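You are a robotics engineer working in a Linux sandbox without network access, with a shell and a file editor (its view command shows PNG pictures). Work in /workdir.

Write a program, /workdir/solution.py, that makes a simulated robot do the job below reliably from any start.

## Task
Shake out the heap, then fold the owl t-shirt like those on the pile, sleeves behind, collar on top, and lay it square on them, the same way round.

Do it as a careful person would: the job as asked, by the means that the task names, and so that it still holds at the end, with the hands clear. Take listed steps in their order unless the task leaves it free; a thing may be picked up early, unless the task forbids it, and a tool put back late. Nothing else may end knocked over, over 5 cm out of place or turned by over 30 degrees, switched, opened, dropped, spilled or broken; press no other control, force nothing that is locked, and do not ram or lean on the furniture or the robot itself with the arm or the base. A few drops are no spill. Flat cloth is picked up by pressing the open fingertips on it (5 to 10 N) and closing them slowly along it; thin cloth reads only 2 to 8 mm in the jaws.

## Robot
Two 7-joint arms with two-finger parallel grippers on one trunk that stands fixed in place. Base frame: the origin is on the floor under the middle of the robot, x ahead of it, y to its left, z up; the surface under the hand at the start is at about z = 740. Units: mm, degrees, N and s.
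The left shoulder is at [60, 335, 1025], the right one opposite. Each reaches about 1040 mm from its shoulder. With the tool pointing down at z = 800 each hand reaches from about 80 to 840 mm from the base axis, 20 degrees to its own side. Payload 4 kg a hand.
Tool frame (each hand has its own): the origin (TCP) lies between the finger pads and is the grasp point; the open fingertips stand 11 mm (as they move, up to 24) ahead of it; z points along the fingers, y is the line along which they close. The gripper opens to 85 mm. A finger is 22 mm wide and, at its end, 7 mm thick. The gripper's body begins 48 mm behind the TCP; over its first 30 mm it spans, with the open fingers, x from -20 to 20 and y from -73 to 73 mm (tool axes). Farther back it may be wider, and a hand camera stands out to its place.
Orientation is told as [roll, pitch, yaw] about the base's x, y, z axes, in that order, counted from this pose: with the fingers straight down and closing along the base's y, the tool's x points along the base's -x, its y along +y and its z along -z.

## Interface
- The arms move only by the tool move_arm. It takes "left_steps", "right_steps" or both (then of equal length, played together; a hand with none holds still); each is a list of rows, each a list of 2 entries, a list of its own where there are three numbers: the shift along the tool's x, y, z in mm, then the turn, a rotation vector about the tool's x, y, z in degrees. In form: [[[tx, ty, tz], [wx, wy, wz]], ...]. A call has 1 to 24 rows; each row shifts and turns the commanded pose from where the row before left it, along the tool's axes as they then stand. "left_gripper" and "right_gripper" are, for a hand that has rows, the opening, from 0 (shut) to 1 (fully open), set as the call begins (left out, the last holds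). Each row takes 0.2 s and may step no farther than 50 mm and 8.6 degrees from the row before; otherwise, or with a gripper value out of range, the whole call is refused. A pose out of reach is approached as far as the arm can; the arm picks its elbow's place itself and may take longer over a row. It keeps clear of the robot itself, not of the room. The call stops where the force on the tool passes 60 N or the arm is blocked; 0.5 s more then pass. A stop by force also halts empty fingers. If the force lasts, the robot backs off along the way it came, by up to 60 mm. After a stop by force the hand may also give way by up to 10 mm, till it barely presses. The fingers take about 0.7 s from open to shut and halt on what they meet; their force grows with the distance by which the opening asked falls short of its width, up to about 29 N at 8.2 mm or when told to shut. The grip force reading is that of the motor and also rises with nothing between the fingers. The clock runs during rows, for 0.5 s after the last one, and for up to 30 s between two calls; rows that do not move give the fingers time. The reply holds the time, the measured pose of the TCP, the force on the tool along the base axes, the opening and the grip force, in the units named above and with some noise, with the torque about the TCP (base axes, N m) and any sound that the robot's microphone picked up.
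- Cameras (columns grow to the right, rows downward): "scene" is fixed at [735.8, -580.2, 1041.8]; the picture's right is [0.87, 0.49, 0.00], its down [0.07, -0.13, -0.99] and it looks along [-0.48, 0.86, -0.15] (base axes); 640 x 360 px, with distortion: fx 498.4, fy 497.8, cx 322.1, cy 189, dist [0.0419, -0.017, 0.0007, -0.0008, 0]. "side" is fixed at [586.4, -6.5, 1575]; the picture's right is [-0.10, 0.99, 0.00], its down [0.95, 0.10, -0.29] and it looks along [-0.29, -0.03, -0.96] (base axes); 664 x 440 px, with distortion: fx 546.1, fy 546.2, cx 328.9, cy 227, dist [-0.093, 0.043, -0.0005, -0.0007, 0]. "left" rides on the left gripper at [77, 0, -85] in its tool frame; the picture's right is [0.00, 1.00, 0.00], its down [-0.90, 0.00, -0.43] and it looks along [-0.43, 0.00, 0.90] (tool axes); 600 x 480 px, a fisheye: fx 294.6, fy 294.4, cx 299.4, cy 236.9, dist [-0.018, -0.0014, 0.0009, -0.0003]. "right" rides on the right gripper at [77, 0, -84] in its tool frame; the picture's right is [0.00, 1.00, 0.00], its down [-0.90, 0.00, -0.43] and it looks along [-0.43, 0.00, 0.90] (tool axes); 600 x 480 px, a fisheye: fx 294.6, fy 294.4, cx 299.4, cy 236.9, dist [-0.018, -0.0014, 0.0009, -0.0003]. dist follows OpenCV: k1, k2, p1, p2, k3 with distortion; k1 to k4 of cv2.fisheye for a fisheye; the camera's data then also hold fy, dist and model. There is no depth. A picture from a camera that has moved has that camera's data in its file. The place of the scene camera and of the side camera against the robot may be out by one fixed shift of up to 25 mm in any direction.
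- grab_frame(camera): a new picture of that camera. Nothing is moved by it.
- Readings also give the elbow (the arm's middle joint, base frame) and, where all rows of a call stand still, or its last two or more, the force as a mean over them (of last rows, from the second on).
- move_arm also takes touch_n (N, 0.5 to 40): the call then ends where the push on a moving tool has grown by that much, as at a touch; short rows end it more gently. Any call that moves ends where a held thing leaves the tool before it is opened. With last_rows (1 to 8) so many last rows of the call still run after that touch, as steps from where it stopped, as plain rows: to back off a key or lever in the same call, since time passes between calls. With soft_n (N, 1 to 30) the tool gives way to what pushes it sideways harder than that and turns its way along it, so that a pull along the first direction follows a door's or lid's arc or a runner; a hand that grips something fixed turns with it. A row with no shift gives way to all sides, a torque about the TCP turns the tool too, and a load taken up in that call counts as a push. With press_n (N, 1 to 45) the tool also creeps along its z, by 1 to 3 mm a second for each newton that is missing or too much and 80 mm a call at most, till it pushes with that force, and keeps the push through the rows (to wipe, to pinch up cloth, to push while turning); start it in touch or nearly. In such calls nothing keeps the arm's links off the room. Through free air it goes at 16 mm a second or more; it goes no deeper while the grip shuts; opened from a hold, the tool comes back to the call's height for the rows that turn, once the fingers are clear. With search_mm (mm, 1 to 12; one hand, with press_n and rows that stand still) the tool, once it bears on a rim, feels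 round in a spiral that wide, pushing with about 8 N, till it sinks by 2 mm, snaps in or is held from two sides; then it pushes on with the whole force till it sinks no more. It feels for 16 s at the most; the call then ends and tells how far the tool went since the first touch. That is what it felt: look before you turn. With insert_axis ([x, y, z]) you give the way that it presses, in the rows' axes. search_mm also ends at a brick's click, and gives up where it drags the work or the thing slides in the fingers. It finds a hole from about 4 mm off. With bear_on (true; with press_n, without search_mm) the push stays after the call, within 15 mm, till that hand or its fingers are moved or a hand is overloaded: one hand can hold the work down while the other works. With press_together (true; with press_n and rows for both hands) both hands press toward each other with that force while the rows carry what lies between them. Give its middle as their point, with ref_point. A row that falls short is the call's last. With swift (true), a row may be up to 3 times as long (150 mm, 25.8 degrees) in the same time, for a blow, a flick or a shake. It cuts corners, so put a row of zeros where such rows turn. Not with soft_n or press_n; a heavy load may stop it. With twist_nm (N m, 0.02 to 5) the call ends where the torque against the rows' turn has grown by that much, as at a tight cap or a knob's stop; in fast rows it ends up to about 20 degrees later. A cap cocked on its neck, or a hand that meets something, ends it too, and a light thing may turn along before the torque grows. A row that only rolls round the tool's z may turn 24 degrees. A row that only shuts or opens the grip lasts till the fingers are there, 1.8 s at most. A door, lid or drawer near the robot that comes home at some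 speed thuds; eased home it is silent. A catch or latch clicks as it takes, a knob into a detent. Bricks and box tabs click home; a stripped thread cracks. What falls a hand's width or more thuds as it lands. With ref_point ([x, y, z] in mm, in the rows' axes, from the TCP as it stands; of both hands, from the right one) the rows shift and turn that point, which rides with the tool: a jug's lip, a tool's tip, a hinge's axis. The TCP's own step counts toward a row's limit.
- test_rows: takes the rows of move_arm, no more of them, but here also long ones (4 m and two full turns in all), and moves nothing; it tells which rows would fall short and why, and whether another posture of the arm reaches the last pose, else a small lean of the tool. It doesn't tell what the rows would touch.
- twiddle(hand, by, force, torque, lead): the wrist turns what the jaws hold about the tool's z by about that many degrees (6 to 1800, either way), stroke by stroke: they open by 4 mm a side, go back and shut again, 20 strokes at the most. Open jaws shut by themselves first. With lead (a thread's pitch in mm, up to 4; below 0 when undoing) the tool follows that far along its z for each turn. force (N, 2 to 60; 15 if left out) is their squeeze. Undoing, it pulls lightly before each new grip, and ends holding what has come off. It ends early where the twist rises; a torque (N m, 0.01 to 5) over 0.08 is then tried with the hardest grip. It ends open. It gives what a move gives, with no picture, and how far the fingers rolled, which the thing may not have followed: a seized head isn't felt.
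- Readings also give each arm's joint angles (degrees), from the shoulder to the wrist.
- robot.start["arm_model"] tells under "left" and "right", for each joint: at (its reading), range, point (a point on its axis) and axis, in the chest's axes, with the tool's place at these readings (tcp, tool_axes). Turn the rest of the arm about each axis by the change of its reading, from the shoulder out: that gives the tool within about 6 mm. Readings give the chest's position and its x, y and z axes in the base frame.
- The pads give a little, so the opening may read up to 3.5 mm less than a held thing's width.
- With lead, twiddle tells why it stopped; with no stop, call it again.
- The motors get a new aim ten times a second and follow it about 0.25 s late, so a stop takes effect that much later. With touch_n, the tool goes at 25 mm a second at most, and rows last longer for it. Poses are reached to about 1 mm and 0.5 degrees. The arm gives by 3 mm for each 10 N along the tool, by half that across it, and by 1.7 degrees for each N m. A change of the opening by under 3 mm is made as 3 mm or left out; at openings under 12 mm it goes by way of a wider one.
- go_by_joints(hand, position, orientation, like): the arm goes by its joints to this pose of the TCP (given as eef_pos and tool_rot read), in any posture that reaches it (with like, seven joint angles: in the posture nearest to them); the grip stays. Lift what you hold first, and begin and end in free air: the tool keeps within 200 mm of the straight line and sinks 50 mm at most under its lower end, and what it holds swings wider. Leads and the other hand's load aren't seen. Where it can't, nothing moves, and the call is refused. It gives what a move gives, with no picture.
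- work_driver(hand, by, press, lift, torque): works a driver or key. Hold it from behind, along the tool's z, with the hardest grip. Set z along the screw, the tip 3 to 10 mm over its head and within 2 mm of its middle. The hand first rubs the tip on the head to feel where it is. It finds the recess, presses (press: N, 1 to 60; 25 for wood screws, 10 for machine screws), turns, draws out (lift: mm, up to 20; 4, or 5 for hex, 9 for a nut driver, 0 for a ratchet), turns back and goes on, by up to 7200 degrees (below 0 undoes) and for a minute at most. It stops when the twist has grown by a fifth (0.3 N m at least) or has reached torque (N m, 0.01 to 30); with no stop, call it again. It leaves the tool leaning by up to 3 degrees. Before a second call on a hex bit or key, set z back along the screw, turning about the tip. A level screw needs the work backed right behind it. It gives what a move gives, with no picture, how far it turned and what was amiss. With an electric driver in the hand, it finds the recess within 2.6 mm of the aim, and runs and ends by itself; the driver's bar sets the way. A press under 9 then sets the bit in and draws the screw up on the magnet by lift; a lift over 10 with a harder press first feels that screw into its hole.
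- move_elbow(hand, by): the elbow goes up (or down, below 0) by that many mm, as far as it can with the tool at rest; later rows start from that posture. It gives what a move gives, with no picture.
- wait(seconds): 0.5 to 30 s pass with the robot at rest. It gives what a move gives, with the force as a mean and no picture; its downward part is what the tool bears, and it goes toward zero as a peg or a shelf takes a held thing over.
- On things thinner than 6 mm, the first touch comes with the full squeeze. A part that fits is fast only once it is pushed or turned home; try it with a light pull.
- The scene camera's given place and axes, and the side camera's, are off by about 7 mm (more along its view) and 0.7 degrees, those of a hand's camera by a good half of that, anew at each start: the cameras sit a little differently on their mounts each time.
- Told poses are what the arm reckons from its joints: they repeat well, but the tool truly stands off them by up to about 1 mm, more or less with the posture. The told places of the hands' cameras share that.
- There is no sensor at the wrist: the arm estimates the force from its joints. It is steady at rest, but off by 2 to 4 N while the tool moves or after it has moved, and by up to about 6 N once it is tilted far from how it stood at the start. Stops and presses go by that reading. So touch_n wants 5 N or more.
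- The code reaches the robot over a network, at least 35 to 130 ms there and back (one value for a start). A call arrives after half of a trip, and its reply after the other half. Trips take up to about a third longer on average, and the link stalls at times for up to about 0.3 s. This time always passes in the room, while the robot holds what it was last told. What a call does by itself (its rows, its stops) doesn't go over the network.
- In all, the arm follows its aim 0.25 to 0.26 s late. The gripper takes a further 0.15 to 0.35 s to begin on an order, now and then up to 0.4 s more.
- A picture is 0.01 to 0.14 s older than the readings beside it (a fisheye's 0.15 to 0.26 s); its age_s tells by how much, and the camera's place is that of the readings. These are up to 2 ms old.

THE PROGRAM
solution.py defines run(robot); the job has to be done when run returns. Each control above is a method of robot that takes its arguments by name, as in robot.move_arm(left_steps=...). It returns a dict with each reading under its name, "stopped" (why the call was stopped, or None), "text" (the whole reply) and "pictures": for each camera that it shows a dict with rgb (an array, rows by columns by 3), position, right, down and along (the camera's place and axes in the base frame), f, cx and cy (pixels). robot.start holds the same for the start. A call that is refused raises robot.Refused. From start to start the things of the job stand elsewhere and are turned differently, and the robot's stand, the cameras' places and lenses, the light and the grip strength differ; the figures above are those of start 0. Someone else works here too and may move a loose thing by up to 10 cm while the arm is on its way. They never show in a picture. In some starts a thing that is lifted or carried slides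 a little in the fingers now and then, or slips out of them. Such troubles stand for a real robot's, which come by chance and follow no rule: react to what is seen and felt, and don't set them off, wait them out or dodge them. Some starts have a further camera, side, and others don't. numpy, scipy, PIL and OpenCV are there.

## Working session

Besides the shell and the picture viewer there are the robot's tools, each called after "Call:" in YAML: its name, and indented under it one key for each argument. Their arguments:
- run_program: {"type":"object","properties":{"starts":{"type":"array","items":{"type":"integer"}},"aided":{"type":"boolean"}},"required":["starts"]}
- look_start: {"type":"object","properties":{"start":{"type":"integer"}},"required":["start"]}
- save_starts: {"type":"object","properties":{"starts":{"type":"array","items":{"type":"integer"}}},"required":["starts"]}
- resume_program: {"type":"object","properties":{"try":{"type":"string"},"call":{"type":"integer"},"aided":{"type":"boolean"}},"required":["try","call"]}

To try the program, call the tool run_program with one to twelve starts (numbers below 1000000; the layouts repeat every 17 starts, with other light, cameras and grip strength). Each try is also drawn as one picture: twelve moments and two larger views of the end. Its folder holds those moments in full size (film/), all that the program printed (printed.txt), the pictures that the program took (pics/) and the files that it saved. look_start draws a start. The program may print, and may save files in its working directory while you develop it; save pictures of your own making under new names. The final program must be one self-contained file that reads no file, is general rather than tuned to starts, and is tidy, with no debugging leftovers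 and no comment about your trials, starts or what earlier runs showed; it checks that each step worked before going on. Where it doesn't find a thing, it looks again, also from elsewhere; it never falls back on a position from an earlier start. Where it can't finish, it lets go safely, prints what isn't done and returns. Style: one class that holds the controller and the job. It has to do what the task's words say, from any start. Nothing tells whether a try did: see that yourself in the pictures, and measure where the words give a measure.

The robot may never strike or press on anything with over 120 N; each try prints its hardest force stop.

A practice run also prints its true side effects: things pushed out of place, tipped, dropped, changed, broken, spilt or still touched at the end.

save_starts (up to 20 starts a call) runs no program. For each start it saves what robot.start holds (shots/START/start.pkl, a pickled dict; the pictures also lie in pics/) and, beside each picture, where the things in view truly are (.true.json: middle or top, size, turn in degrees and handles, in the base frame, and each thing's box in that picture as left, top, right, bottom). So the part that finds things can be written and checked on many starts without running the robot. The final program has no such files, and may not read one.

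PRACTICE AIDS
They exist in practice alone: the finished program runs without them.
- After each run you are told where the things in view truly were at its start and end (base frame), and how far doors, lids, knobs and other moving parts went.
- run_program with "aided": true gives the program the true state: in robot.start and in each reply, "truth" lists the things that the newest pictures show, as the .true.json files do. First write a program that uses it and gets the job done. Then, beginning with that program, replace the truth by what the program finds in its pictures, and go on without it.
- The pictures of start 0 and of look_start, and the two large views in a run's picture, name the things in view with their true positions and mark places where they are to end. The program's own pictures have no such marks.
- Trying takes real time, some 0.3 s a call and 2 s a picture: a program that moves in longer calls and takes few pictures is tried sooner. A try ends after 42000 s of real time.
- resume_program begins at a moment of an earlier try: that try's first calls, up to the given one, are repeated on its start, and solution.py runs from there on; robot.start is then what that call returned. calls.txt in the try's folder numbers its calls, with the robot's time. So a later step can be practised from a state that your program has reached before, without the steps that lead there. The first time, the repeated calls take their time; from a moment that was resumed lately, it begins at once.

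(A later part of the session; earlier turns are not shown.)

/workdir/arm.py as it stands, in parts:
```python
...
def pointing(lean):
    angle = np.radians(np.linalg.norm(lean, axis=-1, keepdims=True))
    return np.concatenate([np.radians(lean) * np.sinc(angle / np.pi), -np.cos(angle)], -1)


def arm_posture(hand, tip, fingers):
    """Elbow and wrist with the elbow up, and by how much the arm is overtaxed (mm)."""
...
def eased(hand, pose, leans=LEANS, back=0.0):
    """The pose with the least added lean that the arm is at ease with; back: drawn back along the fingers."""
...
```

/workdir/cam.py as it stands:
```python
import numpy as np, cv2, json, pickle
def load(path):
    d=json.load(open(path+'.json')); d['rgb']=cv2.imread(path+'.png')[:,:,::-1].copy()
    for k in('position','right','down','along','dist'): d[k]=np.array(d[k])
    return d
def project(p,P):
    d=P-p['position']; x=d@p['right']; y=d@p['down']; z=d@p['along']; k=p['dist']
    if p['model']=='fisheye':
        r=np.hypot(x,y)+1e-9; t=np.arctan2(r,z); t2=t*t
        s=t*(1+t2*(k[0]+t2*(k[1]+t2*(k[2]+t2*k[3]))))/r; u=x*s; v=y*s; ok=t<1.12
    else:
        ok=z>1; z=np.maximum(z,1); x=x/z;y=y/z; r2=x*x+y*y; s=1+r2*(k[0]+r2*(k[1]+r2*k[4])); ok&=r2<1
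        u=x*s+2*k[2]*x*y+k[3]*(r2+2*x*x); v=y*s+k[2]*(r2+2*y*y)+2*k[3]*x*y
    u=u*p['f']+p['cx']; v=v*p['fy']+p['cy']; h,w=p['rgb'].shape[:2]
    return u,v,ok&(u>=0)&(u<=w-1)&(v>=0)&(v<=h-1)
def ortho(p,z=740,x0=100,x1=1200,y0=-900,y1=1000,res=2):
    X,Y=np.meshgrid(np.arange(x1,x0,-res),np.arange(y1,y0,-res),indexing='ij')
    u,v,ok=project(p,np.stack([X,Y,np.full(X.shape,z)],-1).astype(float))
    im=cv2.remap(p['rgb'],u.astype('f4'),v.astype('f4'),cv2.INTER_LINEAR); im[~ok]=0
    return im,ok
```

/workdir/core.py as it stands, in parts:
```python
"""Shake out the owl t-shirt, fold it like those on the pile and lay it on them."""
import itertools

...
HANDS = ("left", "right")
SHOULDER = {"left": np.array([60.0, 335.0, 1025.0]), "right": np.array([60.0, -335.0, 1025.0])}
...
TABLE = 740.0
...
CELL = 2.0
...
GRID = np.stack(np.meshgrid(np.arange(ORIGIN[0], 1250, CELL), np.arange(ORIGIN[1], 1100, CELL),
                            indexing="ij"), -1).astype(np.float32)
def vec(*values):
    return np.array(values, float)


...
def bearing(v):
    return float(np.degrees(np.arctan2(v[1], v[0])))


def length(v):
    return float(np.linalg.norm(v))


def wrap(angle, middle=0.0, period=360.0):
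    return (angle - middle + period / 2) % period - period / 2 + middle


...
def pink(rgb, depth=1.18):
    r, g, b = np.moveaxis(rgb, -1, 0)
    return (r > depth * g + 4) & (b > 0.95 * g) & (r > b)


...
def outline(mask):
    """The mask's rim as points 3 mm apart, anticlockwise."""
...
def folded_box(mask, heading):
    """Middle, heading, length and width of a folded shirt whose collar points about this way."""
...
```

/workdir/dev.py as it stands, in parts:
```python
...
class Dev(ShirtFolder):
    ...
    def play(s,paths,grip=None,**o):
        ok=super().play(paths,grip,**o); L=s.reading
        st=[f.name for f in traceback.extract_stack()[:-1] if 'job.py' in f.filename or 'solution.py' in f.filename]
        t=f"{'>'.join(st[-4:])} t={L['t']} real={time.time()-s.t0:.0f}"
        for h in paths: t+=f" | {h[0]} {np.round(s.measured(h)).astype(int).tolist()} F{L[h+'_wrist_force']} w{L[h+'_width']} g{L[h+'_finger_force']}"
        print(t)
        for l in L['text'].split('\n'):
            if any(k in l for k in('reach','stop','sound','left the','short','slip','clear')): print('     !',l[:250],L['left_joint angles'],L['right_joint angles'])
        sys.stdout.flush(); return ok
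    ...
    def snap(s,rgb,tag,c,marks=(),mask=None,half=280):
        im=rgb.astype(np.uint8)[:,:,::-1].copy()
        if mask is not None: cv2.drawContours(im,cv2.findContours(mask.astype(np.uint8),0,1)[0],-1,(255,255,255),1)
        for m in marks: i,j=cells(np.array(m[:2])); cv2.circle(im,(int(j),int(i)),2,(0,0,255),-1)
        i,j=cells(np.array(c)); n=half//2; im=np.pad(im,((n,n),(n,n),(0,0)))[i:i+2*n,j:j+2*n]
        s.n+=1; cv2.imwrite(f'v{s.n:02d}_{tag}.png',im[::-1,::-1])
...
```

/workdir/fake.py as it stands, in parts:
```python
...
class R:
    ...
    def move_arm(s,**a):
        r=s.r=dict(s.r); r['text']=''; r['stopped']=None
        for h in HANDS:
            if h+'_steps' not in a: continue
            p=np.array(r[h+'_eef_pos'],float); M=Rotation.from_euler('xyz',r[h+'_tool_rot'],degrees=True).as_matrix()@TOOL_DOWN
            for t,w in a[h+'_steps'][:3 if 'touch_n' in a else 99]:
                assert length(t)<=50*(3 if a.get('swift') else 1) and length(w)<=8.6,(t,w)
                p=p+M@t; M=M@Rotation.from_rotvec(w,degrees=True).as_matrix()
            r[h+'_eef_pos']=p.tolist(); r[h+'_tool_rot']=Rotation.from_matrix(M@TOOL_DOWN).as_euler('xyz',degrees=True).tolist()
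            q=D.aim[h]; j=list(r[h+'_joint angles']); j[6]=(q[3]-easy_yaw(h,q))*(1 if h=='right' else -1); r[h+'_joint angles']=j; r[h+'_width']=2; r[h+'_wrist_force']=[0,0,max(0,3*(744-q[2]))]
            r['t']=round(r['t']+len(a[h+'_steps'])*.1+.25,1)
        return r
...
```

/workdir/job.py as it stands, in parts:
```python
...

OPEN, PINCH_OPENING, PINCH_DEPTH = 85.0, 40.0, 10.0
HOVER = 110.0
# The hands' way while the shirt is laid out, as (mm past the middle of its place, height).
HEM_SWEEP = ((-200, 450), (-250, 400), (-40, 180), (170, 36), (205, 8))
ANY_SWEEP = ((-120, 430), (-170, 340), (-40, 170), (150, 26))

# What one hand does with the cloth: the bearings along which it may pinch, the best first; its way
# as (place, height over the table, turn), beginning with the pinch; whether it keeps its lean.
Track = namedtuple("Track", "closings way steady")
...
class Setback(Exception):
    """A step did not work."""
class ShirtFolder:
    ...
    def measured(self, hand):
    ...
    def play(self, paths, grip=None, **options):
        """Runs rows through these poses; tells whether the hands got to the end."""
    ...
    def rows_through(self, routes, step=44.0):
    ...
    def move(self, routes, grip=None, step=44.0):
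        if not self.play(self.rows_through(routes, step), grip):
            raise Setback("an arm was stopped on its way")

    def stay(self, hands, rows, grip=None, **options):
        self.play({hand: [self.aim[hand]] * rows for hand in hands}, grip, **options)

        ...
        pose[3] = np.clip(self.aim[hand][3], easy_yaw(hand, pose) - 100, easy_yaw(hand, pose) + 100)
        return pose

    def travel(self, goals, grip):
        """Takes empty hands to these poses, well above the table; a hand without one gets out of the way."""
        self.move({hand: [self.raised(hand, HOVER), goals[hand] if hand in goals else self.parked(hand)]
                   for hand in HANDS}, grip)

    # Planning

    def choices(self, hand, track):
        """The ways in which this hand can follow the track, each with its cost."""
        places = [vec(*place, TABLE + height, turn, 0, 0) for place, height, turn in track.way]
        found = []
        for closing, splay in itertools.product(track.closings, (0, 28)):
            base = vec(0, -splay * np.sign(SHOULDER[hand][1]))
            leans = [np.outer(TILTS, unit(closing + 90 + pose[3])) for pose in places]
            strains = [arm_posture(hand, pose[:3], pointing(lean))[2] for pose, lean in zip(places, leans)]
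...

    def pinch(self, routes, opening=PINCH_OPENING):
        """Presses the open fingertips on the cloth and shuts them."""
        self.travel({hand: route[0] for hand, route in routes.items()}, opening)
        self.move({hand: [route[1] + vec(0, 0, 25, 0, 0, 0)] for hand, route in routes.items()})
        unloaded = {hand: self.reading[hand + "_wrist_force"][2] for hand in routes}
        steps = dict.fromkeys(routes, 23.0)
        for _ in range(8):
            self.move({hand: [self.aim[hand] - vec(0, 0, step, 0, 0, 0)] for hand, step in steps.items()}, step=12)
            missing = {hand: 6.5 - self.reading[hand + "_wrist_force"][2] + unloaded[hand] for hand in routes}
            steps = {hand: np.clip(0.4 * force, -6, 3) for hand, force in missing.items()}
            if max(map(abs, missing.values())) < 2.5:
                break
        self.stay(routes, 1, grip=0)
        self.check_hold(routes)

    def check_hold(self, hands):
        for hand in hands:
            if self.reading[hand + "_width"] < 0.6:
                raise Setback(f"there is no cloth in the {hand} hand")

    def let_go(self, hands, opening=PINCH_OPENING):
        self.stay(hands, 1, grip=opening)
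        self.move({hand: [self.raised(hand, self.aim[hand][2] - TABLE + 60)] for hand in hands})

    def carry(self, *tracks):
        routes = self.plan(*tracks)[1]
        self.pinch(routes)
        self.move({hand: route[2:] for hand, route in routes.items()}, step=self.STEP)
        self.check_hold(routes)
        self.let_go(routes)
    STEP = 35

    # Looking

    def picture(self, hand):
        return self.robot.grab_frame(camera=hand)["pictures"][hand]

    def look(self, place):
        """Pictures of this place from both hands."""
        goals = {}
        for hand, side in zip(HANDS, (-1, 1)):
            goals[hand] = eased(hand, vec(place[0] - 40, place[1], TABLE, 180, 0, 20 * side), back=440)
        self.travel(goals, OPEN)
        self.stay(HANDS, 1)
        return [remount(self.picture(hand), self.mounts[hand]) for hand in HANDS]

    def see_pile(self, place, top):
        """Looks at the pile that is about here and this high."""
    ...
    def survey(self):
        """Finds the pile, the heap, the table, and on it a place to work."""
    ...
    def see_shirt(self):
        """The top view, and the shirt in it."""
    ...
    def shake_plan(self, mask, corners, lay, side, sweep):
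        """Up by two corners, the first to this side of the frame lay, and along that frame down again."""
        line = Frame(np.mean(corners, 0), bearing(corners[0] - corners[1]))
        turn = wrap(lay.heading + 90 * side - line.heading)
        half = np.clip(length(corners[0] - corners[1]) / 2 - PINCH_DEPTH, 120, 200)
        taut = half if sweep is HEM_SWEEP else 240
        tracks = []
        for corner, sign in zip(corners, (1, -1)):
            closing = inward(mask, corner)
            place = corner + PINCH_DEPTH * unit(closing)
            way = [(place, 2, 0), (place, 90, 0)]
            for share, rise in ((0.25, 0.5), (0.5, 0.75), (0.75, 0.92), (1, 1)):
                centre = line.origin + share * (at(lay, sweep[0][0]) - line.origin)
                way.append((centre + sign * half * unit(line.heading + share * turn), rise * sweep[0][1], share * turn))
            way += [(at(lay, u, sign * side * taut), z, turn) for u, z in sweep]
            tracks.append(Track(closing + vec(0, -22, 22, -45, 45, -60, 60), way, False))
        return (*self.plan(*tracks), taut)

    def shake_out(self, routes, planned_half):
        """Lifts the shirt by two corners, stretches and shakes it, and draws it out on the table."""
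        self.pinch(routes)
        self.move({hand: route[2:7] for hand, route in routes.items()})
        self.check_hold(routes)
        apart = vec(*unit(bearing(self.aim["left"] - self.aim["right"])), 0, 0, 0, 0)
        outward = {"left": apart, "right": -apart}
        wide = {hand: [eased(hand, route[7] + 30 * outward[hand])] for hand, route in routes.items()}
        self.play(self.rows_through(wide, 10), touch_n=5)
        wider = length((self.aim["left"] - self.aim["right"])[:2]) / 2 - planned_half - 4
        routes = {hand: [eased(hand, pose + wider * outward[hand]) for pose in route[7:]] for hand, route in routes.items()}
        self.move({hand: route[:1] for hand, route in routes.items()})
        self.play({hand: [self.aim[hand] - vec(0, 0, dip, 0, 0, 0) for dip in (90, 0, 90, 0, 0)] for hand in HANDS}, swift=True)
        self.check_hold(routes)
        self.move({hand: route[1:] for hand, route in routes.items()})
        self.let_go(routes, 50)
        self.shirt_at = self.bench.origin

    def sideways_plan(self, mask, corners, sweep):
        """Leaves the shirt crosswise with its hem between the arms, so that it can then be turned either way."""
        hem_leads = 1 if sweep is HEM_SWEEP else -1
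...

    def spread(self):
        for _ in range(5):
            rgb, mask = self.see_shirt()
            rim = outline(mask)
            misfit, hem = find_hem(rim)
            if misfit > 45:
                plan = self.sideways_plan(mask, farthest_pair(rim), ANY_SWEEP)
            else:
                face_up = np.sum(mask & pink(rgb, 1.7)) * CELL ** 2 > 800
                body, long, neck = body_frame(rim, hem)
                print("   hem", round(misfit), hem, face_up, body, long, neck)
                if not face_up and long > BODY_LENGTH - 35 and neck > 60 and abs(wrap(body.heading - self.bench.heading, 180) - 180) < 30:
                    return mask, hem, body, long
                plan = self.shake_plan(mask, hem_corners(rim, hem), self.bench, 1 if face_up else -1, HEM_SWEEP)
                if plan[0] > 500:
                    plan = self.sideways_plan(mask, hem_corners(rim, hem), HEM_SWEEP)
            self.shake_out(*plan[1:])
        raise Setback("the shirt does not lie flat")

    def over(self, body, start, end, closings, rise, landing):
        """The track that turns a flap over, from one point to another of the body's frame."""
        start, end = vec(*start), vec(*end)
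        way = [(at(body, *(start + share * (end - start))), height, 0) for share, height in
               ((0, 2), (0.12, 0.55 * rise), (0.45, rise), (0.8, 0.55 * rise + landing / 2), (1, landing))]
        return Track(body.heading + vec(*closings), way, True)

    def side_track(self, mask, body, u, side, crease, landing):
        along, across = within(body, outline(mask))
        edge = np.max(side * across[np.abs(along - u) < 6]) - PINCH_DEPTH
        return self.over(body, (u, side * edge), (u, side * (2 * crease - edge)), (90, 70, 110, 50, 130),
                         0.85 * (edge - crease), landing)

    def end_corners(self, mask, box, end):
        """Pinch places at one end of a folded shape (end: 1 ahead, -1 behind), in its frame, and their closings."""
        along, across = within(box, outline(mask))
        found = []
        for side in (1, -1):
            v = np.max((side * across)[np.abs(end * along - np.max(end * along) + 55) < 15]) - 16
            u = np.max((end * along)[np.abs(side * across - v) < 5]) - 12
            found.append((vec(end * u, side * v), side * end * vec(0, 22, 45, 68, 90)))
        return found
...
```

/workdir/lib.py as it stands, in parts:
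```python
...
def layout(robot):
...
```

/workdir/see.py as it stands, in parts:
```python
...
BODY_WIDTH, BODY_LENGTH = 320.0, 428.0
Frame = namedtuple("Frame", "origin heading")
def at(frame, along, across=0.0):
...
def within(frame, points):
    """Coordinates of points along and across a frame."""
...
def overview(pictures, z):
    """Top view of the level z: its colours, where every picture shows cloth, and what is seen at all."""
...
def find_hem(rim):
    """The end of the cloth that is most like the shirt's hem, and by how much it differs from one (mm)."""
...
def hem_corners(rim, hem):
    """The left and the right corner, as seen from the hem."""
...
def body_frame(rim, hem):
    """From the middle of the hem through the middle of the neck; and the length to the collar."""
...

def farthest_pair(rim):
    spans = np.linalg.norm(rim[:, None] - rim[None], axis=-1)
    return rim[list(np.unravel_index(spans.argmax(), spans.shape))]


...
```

```bash
cd /workdir && cp job.py job_old.py && python - <<'E'
import re
s=open('job.py').read()
s=s.replace('''OPEN, PINCH_OPENING, PINCH_DEPTH = 85.0, 40.0, 10.0
''','''OPEN, PINCH_OPENING, RELEASE_OPENING = 85.0, 40.0, 24.0
# A pinch is centred this far inside an edge; it then holds the cloth this far from that edge.
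PINCH_DEPTH, BITE = 10.0, 28.0
''')
s=s.replace('''HEM_SWEEP = ((-200, 450), (-250, 400), (-40, 180), (170, 36), (205, 8))
ANY_SWEEP = ((-120, 430), (-170, 340), (-40, 170), (150, 26))''','''HEM_SWEEP = ((-200, 450), (-250, 400), (-40, 180), (160, 36), (195, 10), (235, 16))
ANY_SWEEP = ((-120, 430), (-170, 340), (-40, 170), (150, 26), (165, 36))''')
s=s.replace('''as (place, height over the table, turn), beginning with the pinch; whether it keeps its lean.''','''as (place, height over the table, turn), from the pinch to the release and one stroke beyond it;
# whether it keeps its lean.''')
a=s.index('    def pinch('); b=s.index('    # Looking')
s=s[:a]+'''    def pinch(self, routes, opening=PINCH_OPENING):
        """Presses the open fingertips on the cloth and shuts them."""
        self.travel({hand: route[0] for hand, route in routes.items()}, opening)
        self.move({hand: [route[1] + vec(0, 0, 55, 0, 0, 0)] for hand, route in routes.items()})
        unloaded = {hand: self.reading[hand + "_wrist_force"][2] for hand in routes}
        self.play(self.rows_through({hand: route[1:2] for hand, route in routes.items()}, 10), touch_n=14)
        for _ in range(12):
            missing = {hand: 6.5 - self.reading[hand + "_wrist_force"][2] + unloaded[hand] for hand in routes}
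            if max(map(abs, missing.values())) < 2.5:
                break
            self.move({hand: [self.aim[hand] - vec(0, 0, np.clip(0.45 * force, -6, 3), 0, 0, 0)]
                       for hand, force in missing.items()})
        if any(self.aim[hand][2] > route[1][2] + 25 for hand, route in routes.items()):
            raise Setback("something is in the way of a pinch")
        self.stay(routes, 1, grip=0)
        self.check_hold(routes)

    def check_hold(self, hands):
        for hand in hands:
            if self.reading[hand + "_width"] < 0.6:
                raise Setback(f"there is no cloth in the {hand} hand")

    def let_go(self, routes):
        """Opens the hands a little and strokes on, which lays the pinched edge flat."""
        self.stay(routes, 1, grip=RELEASE_OPENING)
        self.move({hand: [route[-1], eased(hand, route[-1] + vec(0, 0, 60, 0, 0, 0))]
                   for hand, route in routes.items()}, step=20)

    def carry(self, *tracks):
        routes = self.plan(*tracks)[1]
        self.pinch(routes)
        self.move({hand: route[2:-1] for hand, route in routes.items()}, step=32)
        self.check_hold(routes)
        self.let_go(routes)

'''+s[b:]
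s=s.replace('''        self.travel(goals, OPEN)
        self.stay(HANDS, 1)
''','''        self.travel(goals, OPEN)
        if any([self.right_arm(hand) for hand in HANDS]):
            self.travel(goals, OPEN)
        self.stay(HANDS, 1)
''').replace('right_arm','unwind')
s=s.replace('''    # Planning
''','''    def unwind(self, hand):
        """Brings an arm whose elbow has sunk or whose wrist has turned over back to its easy posture."""
        pose = self.aim[hand]
        elbow = arm_posture(hand, pose[:3], pointing(pose[4:]))[0]
        if self.reading[hand + "_joint angles"][5] > 0 and self.reading[hand + "_elbow"][2] > elbow[2] - 120:
            return False
        self.travel({}, OPEN)
        mirror = -np.sign(SHOULDER[hand][1])
        position = self.reading[hand + "_eef_pos"]
        outward = bearing(position - SHOULDER[hand])
        with contextlib.suppress(self.robot.Refused):
            self.reading = self.robot.go_by_joints(hand=hand, position=position, orientation=[0, 0, wrap(outward + 180)],
                                                   like=[mirror * outward, 15, 0, 85, 0, 80, 0])
        self.aim[hand] = self.measured(hand)
        return True

    # Planning
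''')
s=s.replace('''        self.move({hand: route[1:] for hand, route in routes.items()})
        self.let_go(routes, 50)
''','''        self.move({hand: route[1:-1] for hand, route in routes.items()})
        self.let_go(routes)
''')
s=s.replace('''            way += [(at(lay, u, sign * side * taut), z, turn) for u, z in sweep]
''','''            way += [(at(lay, u, sign * side * taut), z, turn) for u, z in sweep[:-1]]
            way.append((at(lay, sweep[-1][0], sign * side * (taut + 25)), sweep[-1][1], turn))
''')
a=s.index('    def spread(')
s=s[:a]+'''    def spread(self):
        """Shakes the shirt out till it lies flat on its front, the collar towards the robot."""
        for _ in range(5):
            rgb, mask = self.see_shirt()
            rim = outline(mask)
            misfit, hem = find_hem(rim)
            if misfit > 45:
                plan = self.sideways_plan(mask, farthest_pair(rim), ANY_SWEEP)
            else:
                face_up = lies_face_up(rgb, mask, hem)
                body, long, neck = body_frame(rim, hem)
                self.note("hem", round(misfit), hem, face_up, body, long, neck)
                if not face_up and long > BODY_LENGTH - 35 and neck > 60 and abs(wrap(body.heading - self.bench.heading, 180) - 180) < 30:
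                    return mask, body, long
                plan = self.shake_plan(mask, hem_corners(rim, hem), self.bench, 1 if face_up else -1, HEM_SWEEP)
                if plan[0] > 500:
                    plan = self.sideways_plan(mask, hem_corners(rim, hem), HEM_SWEEP)
            self.shake_out(*plan[1:])
        raise Setback("the shirt does not lie flat")

    def over(self, frame, start, end, closings, rise, landing):
        """The track that turns a flap over, from one point of the frame to another."""
        start, span = vec(*start), vec(*end) - start
        shares = (0, 0.12, 0.45, 0.8, 1, 1 + self.WIPE / length(span))
        heights = (2, 0.55 * rise, rise, 0.55 * rise + landing / 2, landing, landing + 6)
        way = [(at(frame, *(start + share * span)), height, 0) for share, height in zip(shares, heights)]
        return Track(frame.heading + vec(*closings), way, True)
    WIPE = 45

    def side_track(self, mask, body, u, side, crease, landing, edge=None):
        """Turns this side's edge in, at u along the body."""
        along, across = within(body, outline(mask))
        here = np.max(side * across[np.abs(along - u) < 6])
        edge = edge or here
        return self.over(body, (u, side * (here - PINCH_DEPTH)), (u, side * (2 * crease - edge + BITE + 8)),
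                         (90, 70, 110, 50, 130), 0.8 * (edge - BITE - crease) + 8, landing)

    def end_corners(self, mask, box, end, inset):
        """Pinch places at one end of a folded shape (end: 1 ahead, -1 behind), in its frame, and their closings."""
        along, across = within(box, outline(mask))
        found = []
        for side in (1, -1):
            v = np.max((side * across)[np.abs(end * along - np.max(end * along) + 40) < 15]) - inset
            u = np.max((end * along)[np.abs(side * across - v) < 5]) - 12
            found.append((vec(end * u, side * v), side * end * vec(0, 22, 45, 68, 90)))
        return found

    def fold_hem_up(self, mask, body):
        centre, heading, long, _ = folded_box(mask, body.heading)
        strip = Frame(centre, heading)
        landing = 1.5 * long - 2 * (self.pile.length + 8) - 60
        self.carry(*[self.over(strip, place, (landing, place[1]), closings, 150, 24)
                     for place, closings in self.end_corners(mask, strip, -1, 26)])

    def carry_tracks(self, mask, packet, long, face_up):
        """packet: at its middle, towards the collar."""
        turn = wrap(self.pile.frame.heading - packet.heading + (0 if face_up else 180))
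        top, tracks = self.pile.top - TABLE, []
        for (u, v), closings in self.end_corners(mask, packet, -1, self.INSET):
            hang = long / 2 - u
            way = [(at(packet, u + share * hang, v), height, 0) for share, height in
                   ((0, 6), (0.15, 0.5 * hang), (0.6, hang + 10), (0.6, top + hang + 45))]
            way += [(at(self.pile.frame, u + 14 + ahead, v if face_up else -v), top + height, turn) for ahead, height in
                    ((hang + 15, hang + 45), (hang + 15, hang - 25), (0.55 * hang, 0.6 * hang), (30, 50), (0, 22), (-self.WIPE, 26))]
            tracks.append(Track(packet.heading + closings, way, True))
        return tracks
    INSET = 18
'''
open('job.py','w').write(s)
s=open('core.py').read().replace('import itertools','import contextlib\nimport itertools'); open('core.py','w').write(s)
s=open('see.py').read()
s=s.replace('''def farthest_pair''','''def lies_face_up(rgb, mask, hem):
    """The owl's belly is towards the hem, unless the owl shows on a flap that is turned over."""
    belly = mask & pink(rgb, 1.7)
    along = within(hem, GRID)[0]
    return belly.sum() * CELL ** 2 > 300 and along[belly].mean() < along[mask & pink(rgb)].mean() + 4


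def farthest_pair''')
open('see.py','w').write(s)
s=open('dev.py').read()
s=s.replace('''F{L[h+'_wrist_force']} w{L[h+'_width']} g{L[h+'_finger_force']}"''','''F{L[h+'_wrist_force']} w{L[h+'_width']} j6 {L[h+'_joint angles'][5]:.0f} e{L[h+'_elbow'][2]-arm_posture(h,s.aim[h][:3],pointing(s.aim[h][4:]))[0][2]:.0f}"''')
s+='''    def note(s,*a): print('   #',*[np.round(x,1).tolist() if isinstance(x,(np.ndarray,float,np.floating)) else (np.round(x.origin).tolist(),round(float(x.heading),1)) if isinstance(x,Frame) else x for x in a])
    def unwind(s,h):
        r=super().unwind(h)
        if r: s.note('UNWIND',h,s.reading['text'][:200],s.reading[h+'_joint angles'])
        return r
'''
open('dev.py','w').write(s)
E
cat > solution.py <<'E'
import sys; sys.path.insert(0,'/workdir')
from dev import *
def run(robot):
    s=Dev(robot); L=layout(robot)
    side,ch,cs,s.INSET={0:(2,84,90,18),7:(2,76,90,28),16:(2,84,90,28),10:(2,76,90,18),
      1:(1,84,90,18),6:(1,76,90,28),9:(1,84,90,28),12:(1,76,90,18),
      4:(0,84,90,18),2:(0,76,90,28),11:(0,84,90,28),14:(0,76,90,18)}.get(L,(0,84,90,18))
    try:
        s.survey(); s.note('pile',*s.pile,'bench',s.bench)
        mask,body,long=s.spread(); flat=mask
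        def widths():
            u,v=within(body,outline(mask)); s.note('strip',[(round(v[np.abs(u-k)<8].max()),round(v[np.abs(u-k)<8].min())) for k in (25,115,205,290,370)],u.min(),u.max())
        widths()
        for sd in (-1,1):
            us=((22,ch,11),(long-105,cs,17))
            tr=[s.side_track(mask,body,u,sd,c,l) for u,c,l in us]
            if side==2: s.carry(*tr)
            else:
                u,c,l=us[1-side]; a,b=within(body,outline(mask)); edge=np.max(sd*b[np.abs(a-u)<6])
                s.carry(tr[side]); rgb,mask=s.see_shirt('half')
                if side:
                    p=within(body,hem_corners(outline(mask),body)[sd<0])+vec(18,-sd*10); e=vec(22,sd*(2*c-edge+36))
                    s.carry(s.over(body,p,e,(90,70,110,50,130),.8*(edge-28-c)+8,l))
                else: s.carry(s.side_track(mask,body,u,sd,c,l))
            rgb,mask=s.see_shirt('side'); widths()
        s.fold_hem_up(mask,body)
        rgb,mask=s.see_shirt('H')
        c,h,l,w=folded_box(mask,body.heading); pk=Frame(c,h); s.note('packet',c,h,l,w)
        s.carry(*s.carry_tracks(mask,pk,l,False))
        pics=s.look(s.pile.frame.origin); rgb,mask,seen=overview(pics,s.pile.top+15)
        s.snap(rgb,'end',s.pile.frame.origin,[at(s.pile.frame,a*114,b*94) for a in (1,-1) for b in (1,-1)]); s.tr()
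        s.picture('scene')
        if L in (6,4):
            s.travel({},OPEN); s.reading=robot.move_elbow(hand='right',by=-250); s.note(s.reading['text'][:200],s.reading['right_joint angles']); s.look(s.bench.origin)
    except Setback as e:
        print('SETBACK',e); s.picture('scene')
    print('\n'*3+' '*3000)
E
sed -i "s/r\[h+'_joint angles'\]=j;/r[h+'_joint angles']=j; r[h+'_elbow']=[0,0,1500];/; s/\[:3 if 'touch_n' in a else 99\]/[:3 if a.get('touch_n')==5 else 99]/" fake.py
for i in 0 1 6 11; do python fake.py $i 2>&1 | grep -E 'plan|SETB|Error|#|line' | cut -c1-140 | tail -12; done; rm -f v0*.png
```

```text
   plan cost 44 cpu 0.5 {'right': [577, -136, 742, 221, 0, 0], 'left': [435, 43, 742, 178, 0, 0]}
   # hem 4 ([510.0, -140.0], 90.0) False ([510.0, -139.0], 90.1) 296.8 297.0
   plan cost 46 cpu 0.6 {'right': [360, -130, 742, 135, 0, 0], 'left': [660, -132, 744, 180, 12, 0]}
   # hem 2 ([764.0, 41.0], -180.0) False ([764.0, 40.0], -180.0) 425.9 101.6
   # strip [(158, -158), (158, -160), (158, -160), (208, -210), (180, -180)] -0.1 426.0
   plan cost 63 cpu 0.2 {'right': [742, 188, 747, 220, 20, 17], 'left': [443, 240, 742, 180, 0, 0]}
   # strip [(158, -158), (158, -160), (158, -160), (208, -210), (180, -180)] -0.1 426.0
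   plan cost 55 cpu 0.2 {'left': [742, -108, 745, 140, 14, -12], 'right': [443, -158, 742, 180, 0, 0]}
   # strip [(94, -94), (94, -94), (94, -94), (94, -94), (94, -94)] -0.0 425.9
   plan cost 48 cpu 0.3 {'right': [752, -28, 746, 90, 0, 24], 'left': [752, 108, 744, 270, 0, -10]}
   # packet [451.0, 40.0] -180.0 226.0 188.0
   plan cost 58 cpu 0.4 {'right': [552, -36, 746, 90, 0, 0], 'left': [552, 116, 753, 90, 0, -38]}
   plan cost 114 cpu 0.6 {'right': [460, -260, 742, 135, 0, 0], 'left': [760, -262, 751, 105, 15, -56]}
   # hem 2 ([864.0, -89.0], -180.0) False ([864.0, -90.0], -180.0) 425.9 101.6
   # strip [(158, -158), (158, -160), (158, -160), (208, -210), (180, -180)] -0.1 426.0
   plan cost 0 cpu 0.1 {'left': [543, 110, 742, 180, 0, 0]}
   plan cost 47 cpu 0.1 {'right': [844, 58, 748, 180, 36, 0]}
   # strip [(158, -158), (158, -160), (158, -160), (208, -210), (180, -180)] -0.1 426.0
   plan cost 0 cpu 0.1 {'right': [543, -288, 742, 180, 0, 0]}
   plan cost 26 cpu 0.1 {'right': [846, -236, 746, 180, 20, 0]}
   # strip [(94, -94), (94, -94), (94, -94), (94, -94), (94, -94)] -0.0 425.9
   plan cost 120 cpu 0.3 {'right': [852, -158, 746, 225, 16, 16], 'left': [852, -22, 748, 135, 23, -23]}
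   # packet [551.0, -90.0] -180.0 226.0 188.0
   plan cost 710 cpu 0.4 {'right': [652, -166, 746, 248, 0, 0], 'left': [652, -14, 756, 90, 0, -60]}
   plan cost 0 cpu 0.1 {'right': [361, -79, 742, 200, 0, 0]}
   plan cost 0 cpu 0.1 {'right': [662, -24, 742, 200, 0, 0]}
   # strip [(159, -159), (159, -159), (159, -160), (209, -209), (180, -181)] -0.4 426.2
   plan cost 0 cpu 0.1 {'right': [498, -454, 742, 200, 0, 0]}
   plan cost 0 cpu 0.1 {'right': [764, -303, 742, 200, 0, 0]}
   # strip [(94, -94), (94, -95), (94, -94), (94, -94), (94, -95)] -0.3 426.2
   plan cost 36 cpu 0.2 {'right': [743, -225, 742, 110, 0, 0], 'left': [697, -97, 745, 110, 5, -13]}
   # packet [437.0, -263.9] -160.0 226.1 188.2
   plan cost 45 cpu 0.4 {'right': [555, -292, 749, 110, -5, 13], 'left': [509, -167, 747, 110, 1, -4]}
  File "/workdir/fake.py", line 50, in <module>
  File "/workdir/solution.py", line 34, in run
AttributeError: 'R' object has no attribute 'move_elbow'
   plan cost 15 cpu 0.6 {'right': [270, -170, 744, 135, -6, 6], 'left': [570, -172, 742, 45, 0, 0]}
   # hem 2 ([674.0, 1.0], -180.0) False ([674.0, 0.0], -180.0) 425.9 101.6
   # strip [(158, -158), (158, -160), (158, -160), (208, -210), (180, -180)] -0.1 426.0
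   plan cost 0 cpu 0.1 {'left': [652, 148, 742, 180, 0, 0]}
   plan cost 0 cpu 0.1 {'left': [353, 200, 742, 180, 0, 0]}
   # strip [(158, -158), (158, -160), (158, -160), (208, -210), (180, -180)] -0.1 426.0
   plan cost 0 cpu 0.1 {'right': [652, -148, 742, 180, 0, 0]}
   plan cost 0 cpu 0.1 {'left': [353, -198, 742, 180, 0, 0]}
   # strip [(94, -94), (94, -94), (94, -94), (94, -94), (94, -94)] -0.0 425.9
   plan cost 31 cpu 0.3 {'right': [662, -68, 742, 90, 0, 0], 'left': [662, 68, 742, 270, 0, 0]}
   # packet [361.0, 0.0] -180.0 226.0 188.0
   plan cost 80 cpu 0.4 {'right': [462, -66, 746, 90, 0, 0], 'left': [462, 66, 754, 112, 16, -41]}
```

```bash
cd /workdir && cat > t10.py <<'E'
from dev import *
import pickle,json
class R: pass
for i in range(17):
    r=R(); r.start=pickle.load(open(f'shots/{i}/start.pkl','rb'))
    th=json.load(open(f'shots/{i}/pics/000_right.true.json'))['things']; t=max([t for t in th if t['name']=='folded t-shirt'],key=lambda t:t['centre'][2])
    f=Frame(vec(*t['centre'][:2]),t['yaw']+90)
    d=[length(vec(*at(f,u,v),z)-SHOULDER[h]) for h,v in (('left',70),('right',-70)) for u,z in ((139,1000),(114,1000),(-90,810))]
    print(i,t['centre'][:2],f.heading,np.round(d))
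E
python t10.py
```

```text
0 [520.0, -324.0] 11.0 [811. 797. 737. 611. 587. 447.]
1 [564.0, -610.0] -12.0 [1118. 1099.  984.  728.  705.  559.]
2 [468.0, -236.0] -25.0 [799. 776. 627. 506. 483. 374.]
3 [604.0, -255.0] -17.0 [897. 874. 722. 658. 633. 489.]
4 [633.0, -27.0] 0.0 [770. 747. 604. 751. 727. 580.]
5 [561.0, -474.0] 19.0 [927. 918. 893. 675. 654. 542.]
6 [449.0, 108.0] 5.0 [542. 518. 399. 659. 637. 523.]
7 [547.0, -360.0] 23.0 [823. 814. 795. 644. 621. 498.]
8 [404.0, -343.0] 10.0 [750. 738. 704. 496. 473. 355.]
9 [408.0, -265.0] -6.0 [736. 717. 623. 480. 455. 331.]
10 [382.0, -241.0] 3.0 [677. 661. 599. 466. 441. 320.]
11 [458.0, -437.0] -4.0 [895. 879. 793. 562. 538. 407.]
12 [506.0, -305.0] 2.0 [812. 795. 707. 589. 564. 420.]
13 [506.0, -343.0] -18.0 [888. 866. 730. 569. 545. 404.]
14 [429.0, -120.0] 3.0 [631. 612. 523. 534. 510. 382.]
15 [433.0, -478.0] -15.0 [942. 923. 813. 548. 524. 391.]
16 [471.0, -298.0] 4.0 [777. 761. 686. 556. 531. 393.]
```

Call:
run_program:
  starts: [0,7,16,10,1,6,9,12,4,2,11,14]
  aided: true

```text
start 0: the program ran to its end; ended at 196 s after 99 calls; force stops 0; side effects: none; picture: runs/008_start0/film.png
truly, at the start (base frame, mm): owl t-shirt middle [508.0, -49.0, 772.0], its own corners (two of the hem, then the upper outer ends) [[584.0, -27.0, 741.0], [515.0, -51.0, 741.0], [438.0, 37.0, 741.0], [578.0, -112.0, 741.0]], the middle of its top edge [421.0, -45.0, 745.0], 21% lying open; folded t-shirt middle [520.0, -324.0, 777.0], turned -79.0 degrees; folded t-shirt middle [530.0, -312.0, 756.0], turned -81.0 degrees; pressing mat middle [524.0, -319.0, 743.0], turned -80.0 degrees
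truly, at the end (base frame, mm): owl t-shirt middle [540.0, -382.0, 785.0], its own corners (two of the hem, then the upper outer ends) [[442.0, -216.0, 747.0], [477.0, -330.0, 789.0], [597.0, -397.0, 789.0], [710.0, -345.0, 746.0]], the middle of its top edge [636.0, -373.0, 763.0], 41% lying open; folded t-shirt middle [519.0, -325.0, 777.0], turned -79.0 degrees; folded t-shirt middle [530.0, -312.0, 756.0], turned -81.0 degrees

start 7: the program ran to its end; ended at 192 s after 99 calls; force stops 0; side effects: none; picture: runs/008_start7/film.png
truly, at the start (base frame, mm): owl t-shirt middle [523.0, 38.0, 772.0], its own corners (two of the hem, then the upper outer ends) [[598.0, 10.0, 741.0], [528.0, 32.0, 741.0], [518.0, 148.0, 741.0], [542.0, -55.0, 741.0]], the middle of its top edge [456.0, 93.0, 745.0], 20% lying open; folded t-shirt middle [547.0, -360.0, 777.0], turned -67.0 degrees; folded t-shirt middle [555.0, -353.0, 756.0], turned -70.0 degrees; pressing mat middle [550.0, -354.0, 743.0], turned -68.0 degrees
truly, at the end (base frame, mm): owl t-shirt middle [547.0, -369.0, 786.0], its own corners (two of the hem, then the upper outer ends) [[416.0, -265.0, 741.0], [517.0, -339.0, 789.0], [650.0, -393.0, 789.0], [609.0, -182.0, 746.0]], the middle of its top edge [686.0, -388.0, 748.0], 48% lying open; folded t-shirt middle [547.0, -360.0, 777.0], turned -67.0 degrees; tree layer middle [676.0, -615.0, 799.0], turned -90.0 degrees; folded t-shirt middle [555.0, -353.0, 756.0], turned -70.0 degrees

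start 16: the program ran to its end; ended at 154 s after 79 calls; force stops 0; side effects: owl tee is still touched; picture: runs/008_start16/film.png
truly, at the start (base frame, mm): owl t-shirt middle [530.0, 7.0, 772.0], its own corners (two of the hem, then the upper outer ends) [[609.0, 8.0, 741.0], [536.0, 3.0, 741.0], [485.0, 108.0, 741.0], [581.0, -73.0, 741.0]], the middle of its top edge [447.0, 33.0, 745.0], 21% lying open; folded t-shirt middle [471.0, -298.0, 777.0], turned -86.0 degrees; folded t-shirt middle [483.0, -291.0, 756.0], turned -89.0 degrees; pressing mat middle [476.0, -293.0, 743.0], turned -87.0 degrees
truly, at the end (base frame, mm): owl t-shirt middle [522.0, 52.0, 748.0], its own corners (two of the hem, then the upper outer ends) [[742.0, 98.0, 752.0], [729.0, 40.0, 767.0], [425.0, 73.0, 771.0], [453.0, 66.0, 762.0]], the middle of its top edge [330.0, 70.0, 742.0], 48% lying open; folded t-shirt middle [483.0, -291.0, 756.0], turned -89.0 degrees; pressing mat middle [476.0, -293.0, 743.0], turned -87.0 degrees; folded t-shirt middle [471.0, -298.0, 777.0], turned -86.0 degrees

start 10: the program ran to its end; ended at 150 s after 76 calls; force stops 0; side effects: owl tee is still touched; picture: runs/008_start10/film.png
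truly, at the start (base frame, mm): owl t-shirt middle [508.0, 107.0, 772.0], its own corners (two of the hem, then the upper outer ends) [[586.0, 121.0, 741.0], [515.0, 104.0, 741.0], [447.0, 198.0, 741.0], [572.0, 37.0, 741.0]], the middle of its top edge [422.0, 118.0, 745.0], 20% lying open; folded t-shirt middle [382.0, -241.0, 777.0], turned -87.0 degrees; folded t-shirt middle [393.0, -235.0, 756.0], turned -90.0 degrees; pressing mat middle [387.0, -236.0, 743.0], turned -88.0 degrees
truly, at the end (base frame, mm): owl t-shirt middle [497.0, 96.0, 749.0], its own corners (two of the hem, then the upper outer ends) [[725.0, 75.0, 755.0], [694.0, 6.0, 757.0], [424.0, 139.0, 760.0], [372.0, 160.0, 766.0]], the middle of its top edge [313.0, 153.0, 742.0], 46% lying open; folded t-shirt middle [393.0, -235.0, 756.0], turned -90.0 degrees; pressing mat middle [387.0, -236.0, 743.0], turned -88.0 degrees; folded t-shirt middle [382.0, -241.0, 777.0], turned -87.0 degrees

start 1: the program ran to its end; ended at 239 s after 123 calls; force stops 0; side effects: none; picture: runs/008_start1/film.png
truly, at the start (base frame, mm): owl t-shirt middle [620.0, -271.0, 772.0], its own corners (two of the hem, then the upper outer ends) [[699.0, -266.0, 741.0], [627.0, -275.0, 741.0], [570.0, -173.0, 741.0], [676.0, -348.0, 741.0]], the middle of its top edge [536.0, -249.0, 745.0], 20% lying open; folded t-shirt middle [564.0, -610.0, 777.0], turned -102.0 degrees; folded t-shirt middle [574.0, -612.0, 756.0], turned -105.0 degrees; pressing mat middle [570.0, -607.0, 743.0], turned -103.0 degrees
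truly, at the end (base frame, mm): owl t-shirt middle [553.0, -595.0, 787.0], its own corners (two of the hem, then the upper outer ends) [[597.0, -559.0, 796.0], [497.0, -722.0, 742.0], [622.0, -719.0, 784.0], [589.0, -504.0, 767.0]], the middle of its top edge [696.0, -599.0, 756.0], 45% lying open; folded t-shirt middle [564.0, -610.0, 777.0], turned -102.0 degrees

start 6: the program ran to its end; ended at 51 s after 25 calls; force stops 0; side effects: owl tee is still touched; picture: runs/008_start6/film.png
truly, at the start (base frame, mm): owl t-shirt middle [481.0, 535.0, 772.0], its own corners (two of the hem, then the upper outer ends) [[556.0, 510.0, 741.0], [486.0, 530.0, 741.0], [472.0, 646.0, 741.0], [503.0, 444.0, 741.0]], the middle of its top edge [411.0, 588.0, 745.0], 20% lying open; folded t-shirt middle [449.0, 108.0, 777.0], turned -85.0 degrees; folded t-shirt middle [461.0, 116.0, 756.0], turned -87.0 degrees; pressing mat middle [453.0, 113.0, 743.0], turned -86.0 degrees; tree layer middle [576.0, -115.0, 799.0], turned -90.0 degrees; battery light bar middle [529.0, -115.0, 757.0], turned -90.0 degrees; scalloped mount middle [623.0, -115.0, 799.0], turned -90.0 degrees; grass layer middle [674.0, -115.0, 799.0], turned -90.0 degrees; sky layer middle [720.0, -115.0, 799.0], turned -90.0 degrees
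truly, at the end (base frame, mm): owl t-shirt middle [449.0, 326.0, 895.0], its own corners (two of the hem, then the upper outer ends) [[316.0, 302.0, 741.0], [605.0, 272.0, 742.0], [640.0, 305.0, 1009.0], [253.0, 361.0, 1027.0]], the middle of its top edge [486.0, 385.0, 905.0], 26% lying open; folded t-shirt middle [449.0, 108.0, 777.0], turned -85.0 degrees; folded t-shirt middle [461.0, 116.0, 756.0], turned -87.0 degrees; pressing mat middle [453.0, 113.0, 743.0], turned -86.0 degrees

start 9: the program ran to its end; ended at 249 s after 127 calls; force stops 0; side effects: none; picture: runs/008_start9/film.png
truly, at the start (base frame, mm): owl t-shirt middle [494.0, -12.0, 772.0], its own corners (two of the hem, then the upper outer ends) [[572.0, 4.0, 741.0], [501.0, -14.0, 741.0], [431.0, 79.0, 741.0], [560.0, -80.0, 741.0]], the middle of its top edge [408.0, -1.0, 745.0], 21% lying open; folded t-shirt middle [408.0, -265.0, 777.0], turned -96.0 degrees; folded t-shirt middle [418.0, -268.0, 756.0], turned -99.0 degrees; pressing mat middle [413.0, -261.0, 743.0], turned -97.0 degrees
truly, at the end (base frame, mm): owl t-shirt middle [442.0, -280.0, 786.0], its own corners (two of the hem, then the upper outer ends) [[285.0, -140.0, 746.0], [316.0, -267.0, 789.0], [501.0, -285.0, 796.0], [602.0, -201.0, 741.0]], the middle of its top edge [561.0, -360.0, 743.0], 48% lying open; folded t-shirt middle [408.0, -265.0, 777.0], turned -96.0 degrees; folded t-shirt middle [418.0, -268.0, 756.0], turned -99.0 degrees

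start 12: the program ran to its end; ended at 238 s after 116 calls; force stops 0; side effects: none; picture: runs/008_start12/film.png
truly, at the start (base frame, mm): owl t-shirt middle [577.0, 16.0, 772.0], its own corners (two of the hem, then the upper outer ends) [[656.0, 21.0, 741.0], [584.0, 12.0, 741.0], [527.0, 114.0, 741.0], [633.0, -61.0, 741.0]], the middle of its top edge [493.0, 37.0, 745.0], 21% lying open; folded t-shirt middle [506.0, -305.0, 777.0], turned -88.0 degrees; folded t-shirt middle [516.0, -300.0, 756.0], turned -91.0 degrees; pressing mat middle [511.0, -300.0, 743.0], turned -90.0 degrees
truly, at the end (base frame, mm): owl t-shirt middle [514.0, -311.0, 799.0], its own corners (two of the hem, then the upper outer ends) [[577.0, -208.0, 767.0], [559.0, -347.0, 802.0], [521.0, -339.0, 801.0], [626.0, -266.0, 788.0]], the middle of its top edge [629.0, -363.0, 770.0], 33% lying open; folded t-shirt middle [506.0, -305.0, 777.0], turned -88.0 degrees; tree layer middle [626.0, -565.0, 799.0], turned -90.0 degrees; folded t-shirt middle [516.0, -300.0, 756.0], turned -91.0 degrees

start 4: the program ran to its end; ended at 194 s after 97 calls; force stops 0; side effects: none; picture: runs/008_start4/film.png
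truly, at the start (base frame, mm): owl t-shirt middle [672.0, 290.0, 772.0], its own corners (two of the hem, then the upper outer ends) [[751.0, 297.0, 741.0], [679.0, 286.0, 741.0], [619.0, 386.0, 741.0], [730.0, 215.0, 741.0]], the middle of its top edge [588.0, 309.0, 745.0], 21% lying open; folded t-shirt middle [633.0, -27.0, 777.0], turned -90.0 degrees; folded t-shirt middle [643.0, -25.0, 756.0], turned -93.0 degrees; pressing mat middle [638.0, -23.0, 743.0], turned -92.0 degrees
truly, at the end (base frame, mm): owl t-shirt middle [681.0, 288.0, 746.0], its own corners (two of the hem, then the upper outer ends) [[864.0, 465.0, 756.0], [798.0, 195.0, 747.0], [639.0, 115.0, 741.0], [574.0, 478.0, 743.0]], the middle of its top edge [486.0, 261.0, 742.0], 81% lying open; folded t-shirt middle [643.0, -25.0, 756.0], turned -93.0 degrees; folded t-shirt middle [633.0, -27.0, 777.0], turned -90.0 degrees; pressing mat middle [638.0, -23.0, 743.0], turned -92.0 degrees

start 2: the program ran to its end; ended at 236 s after 122 calls; force stops 0; side effects: none; picture: runs/008_start2/film.png
truly, at the start (base frame, mm): owl t-shirt middle [509.0, 179.0, 772.0], its own corners (two of the hem, then the upper outer ends) [[587.0, 196.0, 741.0], [517.0, 176.0, 741.0], [445.0, 268.0, 741.0], [576.0, 111.0, 741.0]], the middle of its top edge [423.0, 188.0, 745.0], 21% lying open; folded t-shirt middle [468.0, -236.0, 777.0], turned -115.0 degrees; folded t-shirt middle [477.0, -232.0, 756.0], turned -118.0 degrees; pressing mat middle [475.0, -234.0, 743.0], turned -116.0 degrees
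truly, at the end (base frame, mm): owl t-shirt middle [450.0, -227.0, 798.0], its own corners (two of the hem, then the upper outer ends) [[545.0, -138.0, 759.0], [482.0, -314.0, 792.0], [485.0, -291.0, 791.0], [488.0, -223.0, 798.0]], the middle of its top edge [575.0, -270.0, 789.0], 35% lying open; tree layer middle [576.0, -515.0, 799.0], turned -90.0 degrees; folded t-shirt middle [468.0, -236.0, 777.0], turned -115.0 degrees; scalloped mount middle [624.0, -515.0, 799.0], turned -90.0 degrees; folded t-shirt middle [477.0, -232.0, 756.0], turned -118.0 degrees; battery light bar middle [529.0, -515.0, 757.0], turned -90.0 degrees

start 11: the program ran to its end; ended at 239 s after 125 calls; force stops 0; side effects: none; picture: runs/008_start11/film.png
truly, at the start (base frame, mm): owl t-shirt middle [506.0, -124.0, 772.0], its own corners (two of the hem, then the upper outer ends) [[584.0, -112.0, 741.0], [513.0, -127.0, 741.0], [447.0, -31.0, 741.0], [568.0, -196.0, 741.0]], the middle of its top edge [420.0, -110.0, 745.0], 21% lying open; folded t-shirt middle [458.0, -437.0, 777.0], turned -94.0 degrees; folded t-shirt middle [468.0, -438.0, 756.0], turned -97.0 degrees; pressing mat middle [464.0, -433.0, 743.0], turned -95.0 degrees; scalloped mount middle [574.0, -715.0, 799.0], turned -90.0 degrees; tree layer middle [526.0, -715.0, 799.0], turned -90.0 degrees; grass layer middle [625.0, -715.0, 799.0], turned -90.0 degrees; battery light bar middle [479.0, -715.0, 757.0], turned -90.0 degrees
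truly, at the end (base frame, mm): owl t-shirt middle [441.0, -430.0, 798.0], its own corners (two of the hem, then the upper outer ends) [[507.0, -349.0, 793.0], [486.0, -500.0, 801.0], [478.0, -420.0, 797.0], [474.0, -460.0, 805.0]], the middle of its top edge [577.0, -424.0, 787.0], 34% lying open; folded t-shirt middle [458.0, -437.0, 777.0], turned -94.0 degrees

start 14: the program ran to its end; ended at 242 s after 127 calls; force stops 0; side effects: none; picture: runs/008_start14/film.png
truly, at the start (base frame, mm): owl t-shirt middle [449.0, 189.0, 772.0], its own corners (two of the hem, then the upper outer ends) [[526.0, 170.0, 741.0], [454.0, 184.0, 741.0], [430.0, 298.0, 741.0], [479.0, 99.0, 741.0]], the middle of its top edge [375.0, 235.0, 745.0], 21% lying open; folded t-shirt middle [429.0, -120.0, 777.0], turned -87.0 degrees; folded t-shirt middle [440.0, -114.0, 756.0], turned -89.0 degrees; pressing mat middle [434.0, -115.0, 743.0], turned -88.0 degrees
truly, at the end (base frame, mm): owl t-shirt middle [415.0, -120.0, 801.0], its own corners (two of the hem, then the upper outer ends) [[482.0, -28.0, 796.0], [459.0, -192.0, 798.0], [459.0, -136.0, 803.0], [450.0, -61.0, 803.0]], the middle of its top edge [548.0, -115.0, 787.0], 33% lying open; folded t-shirt middle [429.0, -120.0, 777.0], turned -87.0 degrees; tree layer middle [526.0, -465.0, 799.0], turned -90.0 degrees; folded t-shirt middle [440.0, -114.0, 756.0], turned -89.0 degrees
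```

```bash
cd /workdir && python vs.py 008 '0[3-9]|1[0-9]' 0.7 0 "[0,1,2,4,7,9]" && cp view/a.png view/b.png && python vs.py 008 '0[3-9]|1[0-9]' 0.7 0 "[10,11,12,14,16]"; for i in 0 1 2 4 6 7 9 10 11 12 14 16; do echo == $i; grep -E 'SETB|packet|UNW|! [^s]' runs/008_start$i/printed.txt | cut -c1-260;  grep strip runs/008_start$i/printed.txt | tail -1; done
```

```text
== 0
   # packet [490.3, 47.0] -153.2 288.2 209.6
   # strip [(51, -93), (73, -95), (85, -90), (93, -87), (96, -89)] -5.7 424.3
== 1
   # packet [593.4, -117.6] -187.9 249.7 240.6
   # strip [(74, -80), (102, -111), (99, -118), (96, -117), (90, -109)] -38.4 394.2
== 2
   # packet [428.3, 141.4] 167.4 227.3 190.0
   # strip [(74, -98), (92, -110), (95, -109), (89, -103), (82, -96)] -15.8 420.7
== 4
SETBACK the shirt does not lie flat
== 6
     ! right hand out of reach, approached as far as the arm can: row 8 (row 8: the arm would meet the other arm; short by 7.0 mm and 0.0 degrees) [-11.1, 32.8, -32.5, 38.7, 17.7, 98.1, -64.2] [84.0, 39.3, 37.7, 32.6, -31.3, 81.0, -119.5]
     ! right hand out of reach, approached as far as the arm can: row 5 (row 5: the arm would meet the other arm; short by 37.0 mm and 2.0 degrees) [-25.1, 56.3, -86.3, 58.0, 61.3, 101.5, -89.2] [83.3, 44.7, 35.5, 42.4, -32.6, 80.0, -115.1]
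SETBACK an arm was stopped on its way
== 7
   # packet [562.3, 25.7] -175.1 297.6 200.6
   # strip [(45, -86), (73, -79), (94, -92), (99, -100), (102, -107)] -14.2 410.6
== 9
   # packet [493.9, 114.6] 214.0 323.6 180.9
   # strip [(38, -104), (55, -111), (70, -112), (79, -100), (84, -93)] -33.8 403.3
== 10
SETBACK there is no cloth in the left hand
   # strip [(97, -44), (96, -49), (90, -79), (85, -96), (81, -104)] -12.5 414.9
== 11
   # packet [392.7, -6.4] -176.9 230.1 192.9
   # strip [(93, -101), (92, -114), (94, -110), (89, -101), (87, -91)] -13.5 413.3
== 12
   # packet [483.6, 74.0] 182.7 224.8 167.9
   # strip [(47, -111), (61, -110), (70, -102), (75, -93), (76, -83)] -22.4 411.8
== 14
   # packet [400.4, 226.4] 175.6 227.6 183.7
   # strip [(87, -81), (99, -99), (96, -106), (90, -98), (84, -87)] -17.1 420.6
== 16
SETBACK there is no cloth in the left hand
   # strip [(82, -54), (86, -66), (91, -89), (89, -97), (88, -102)] -12.4 425.3
```

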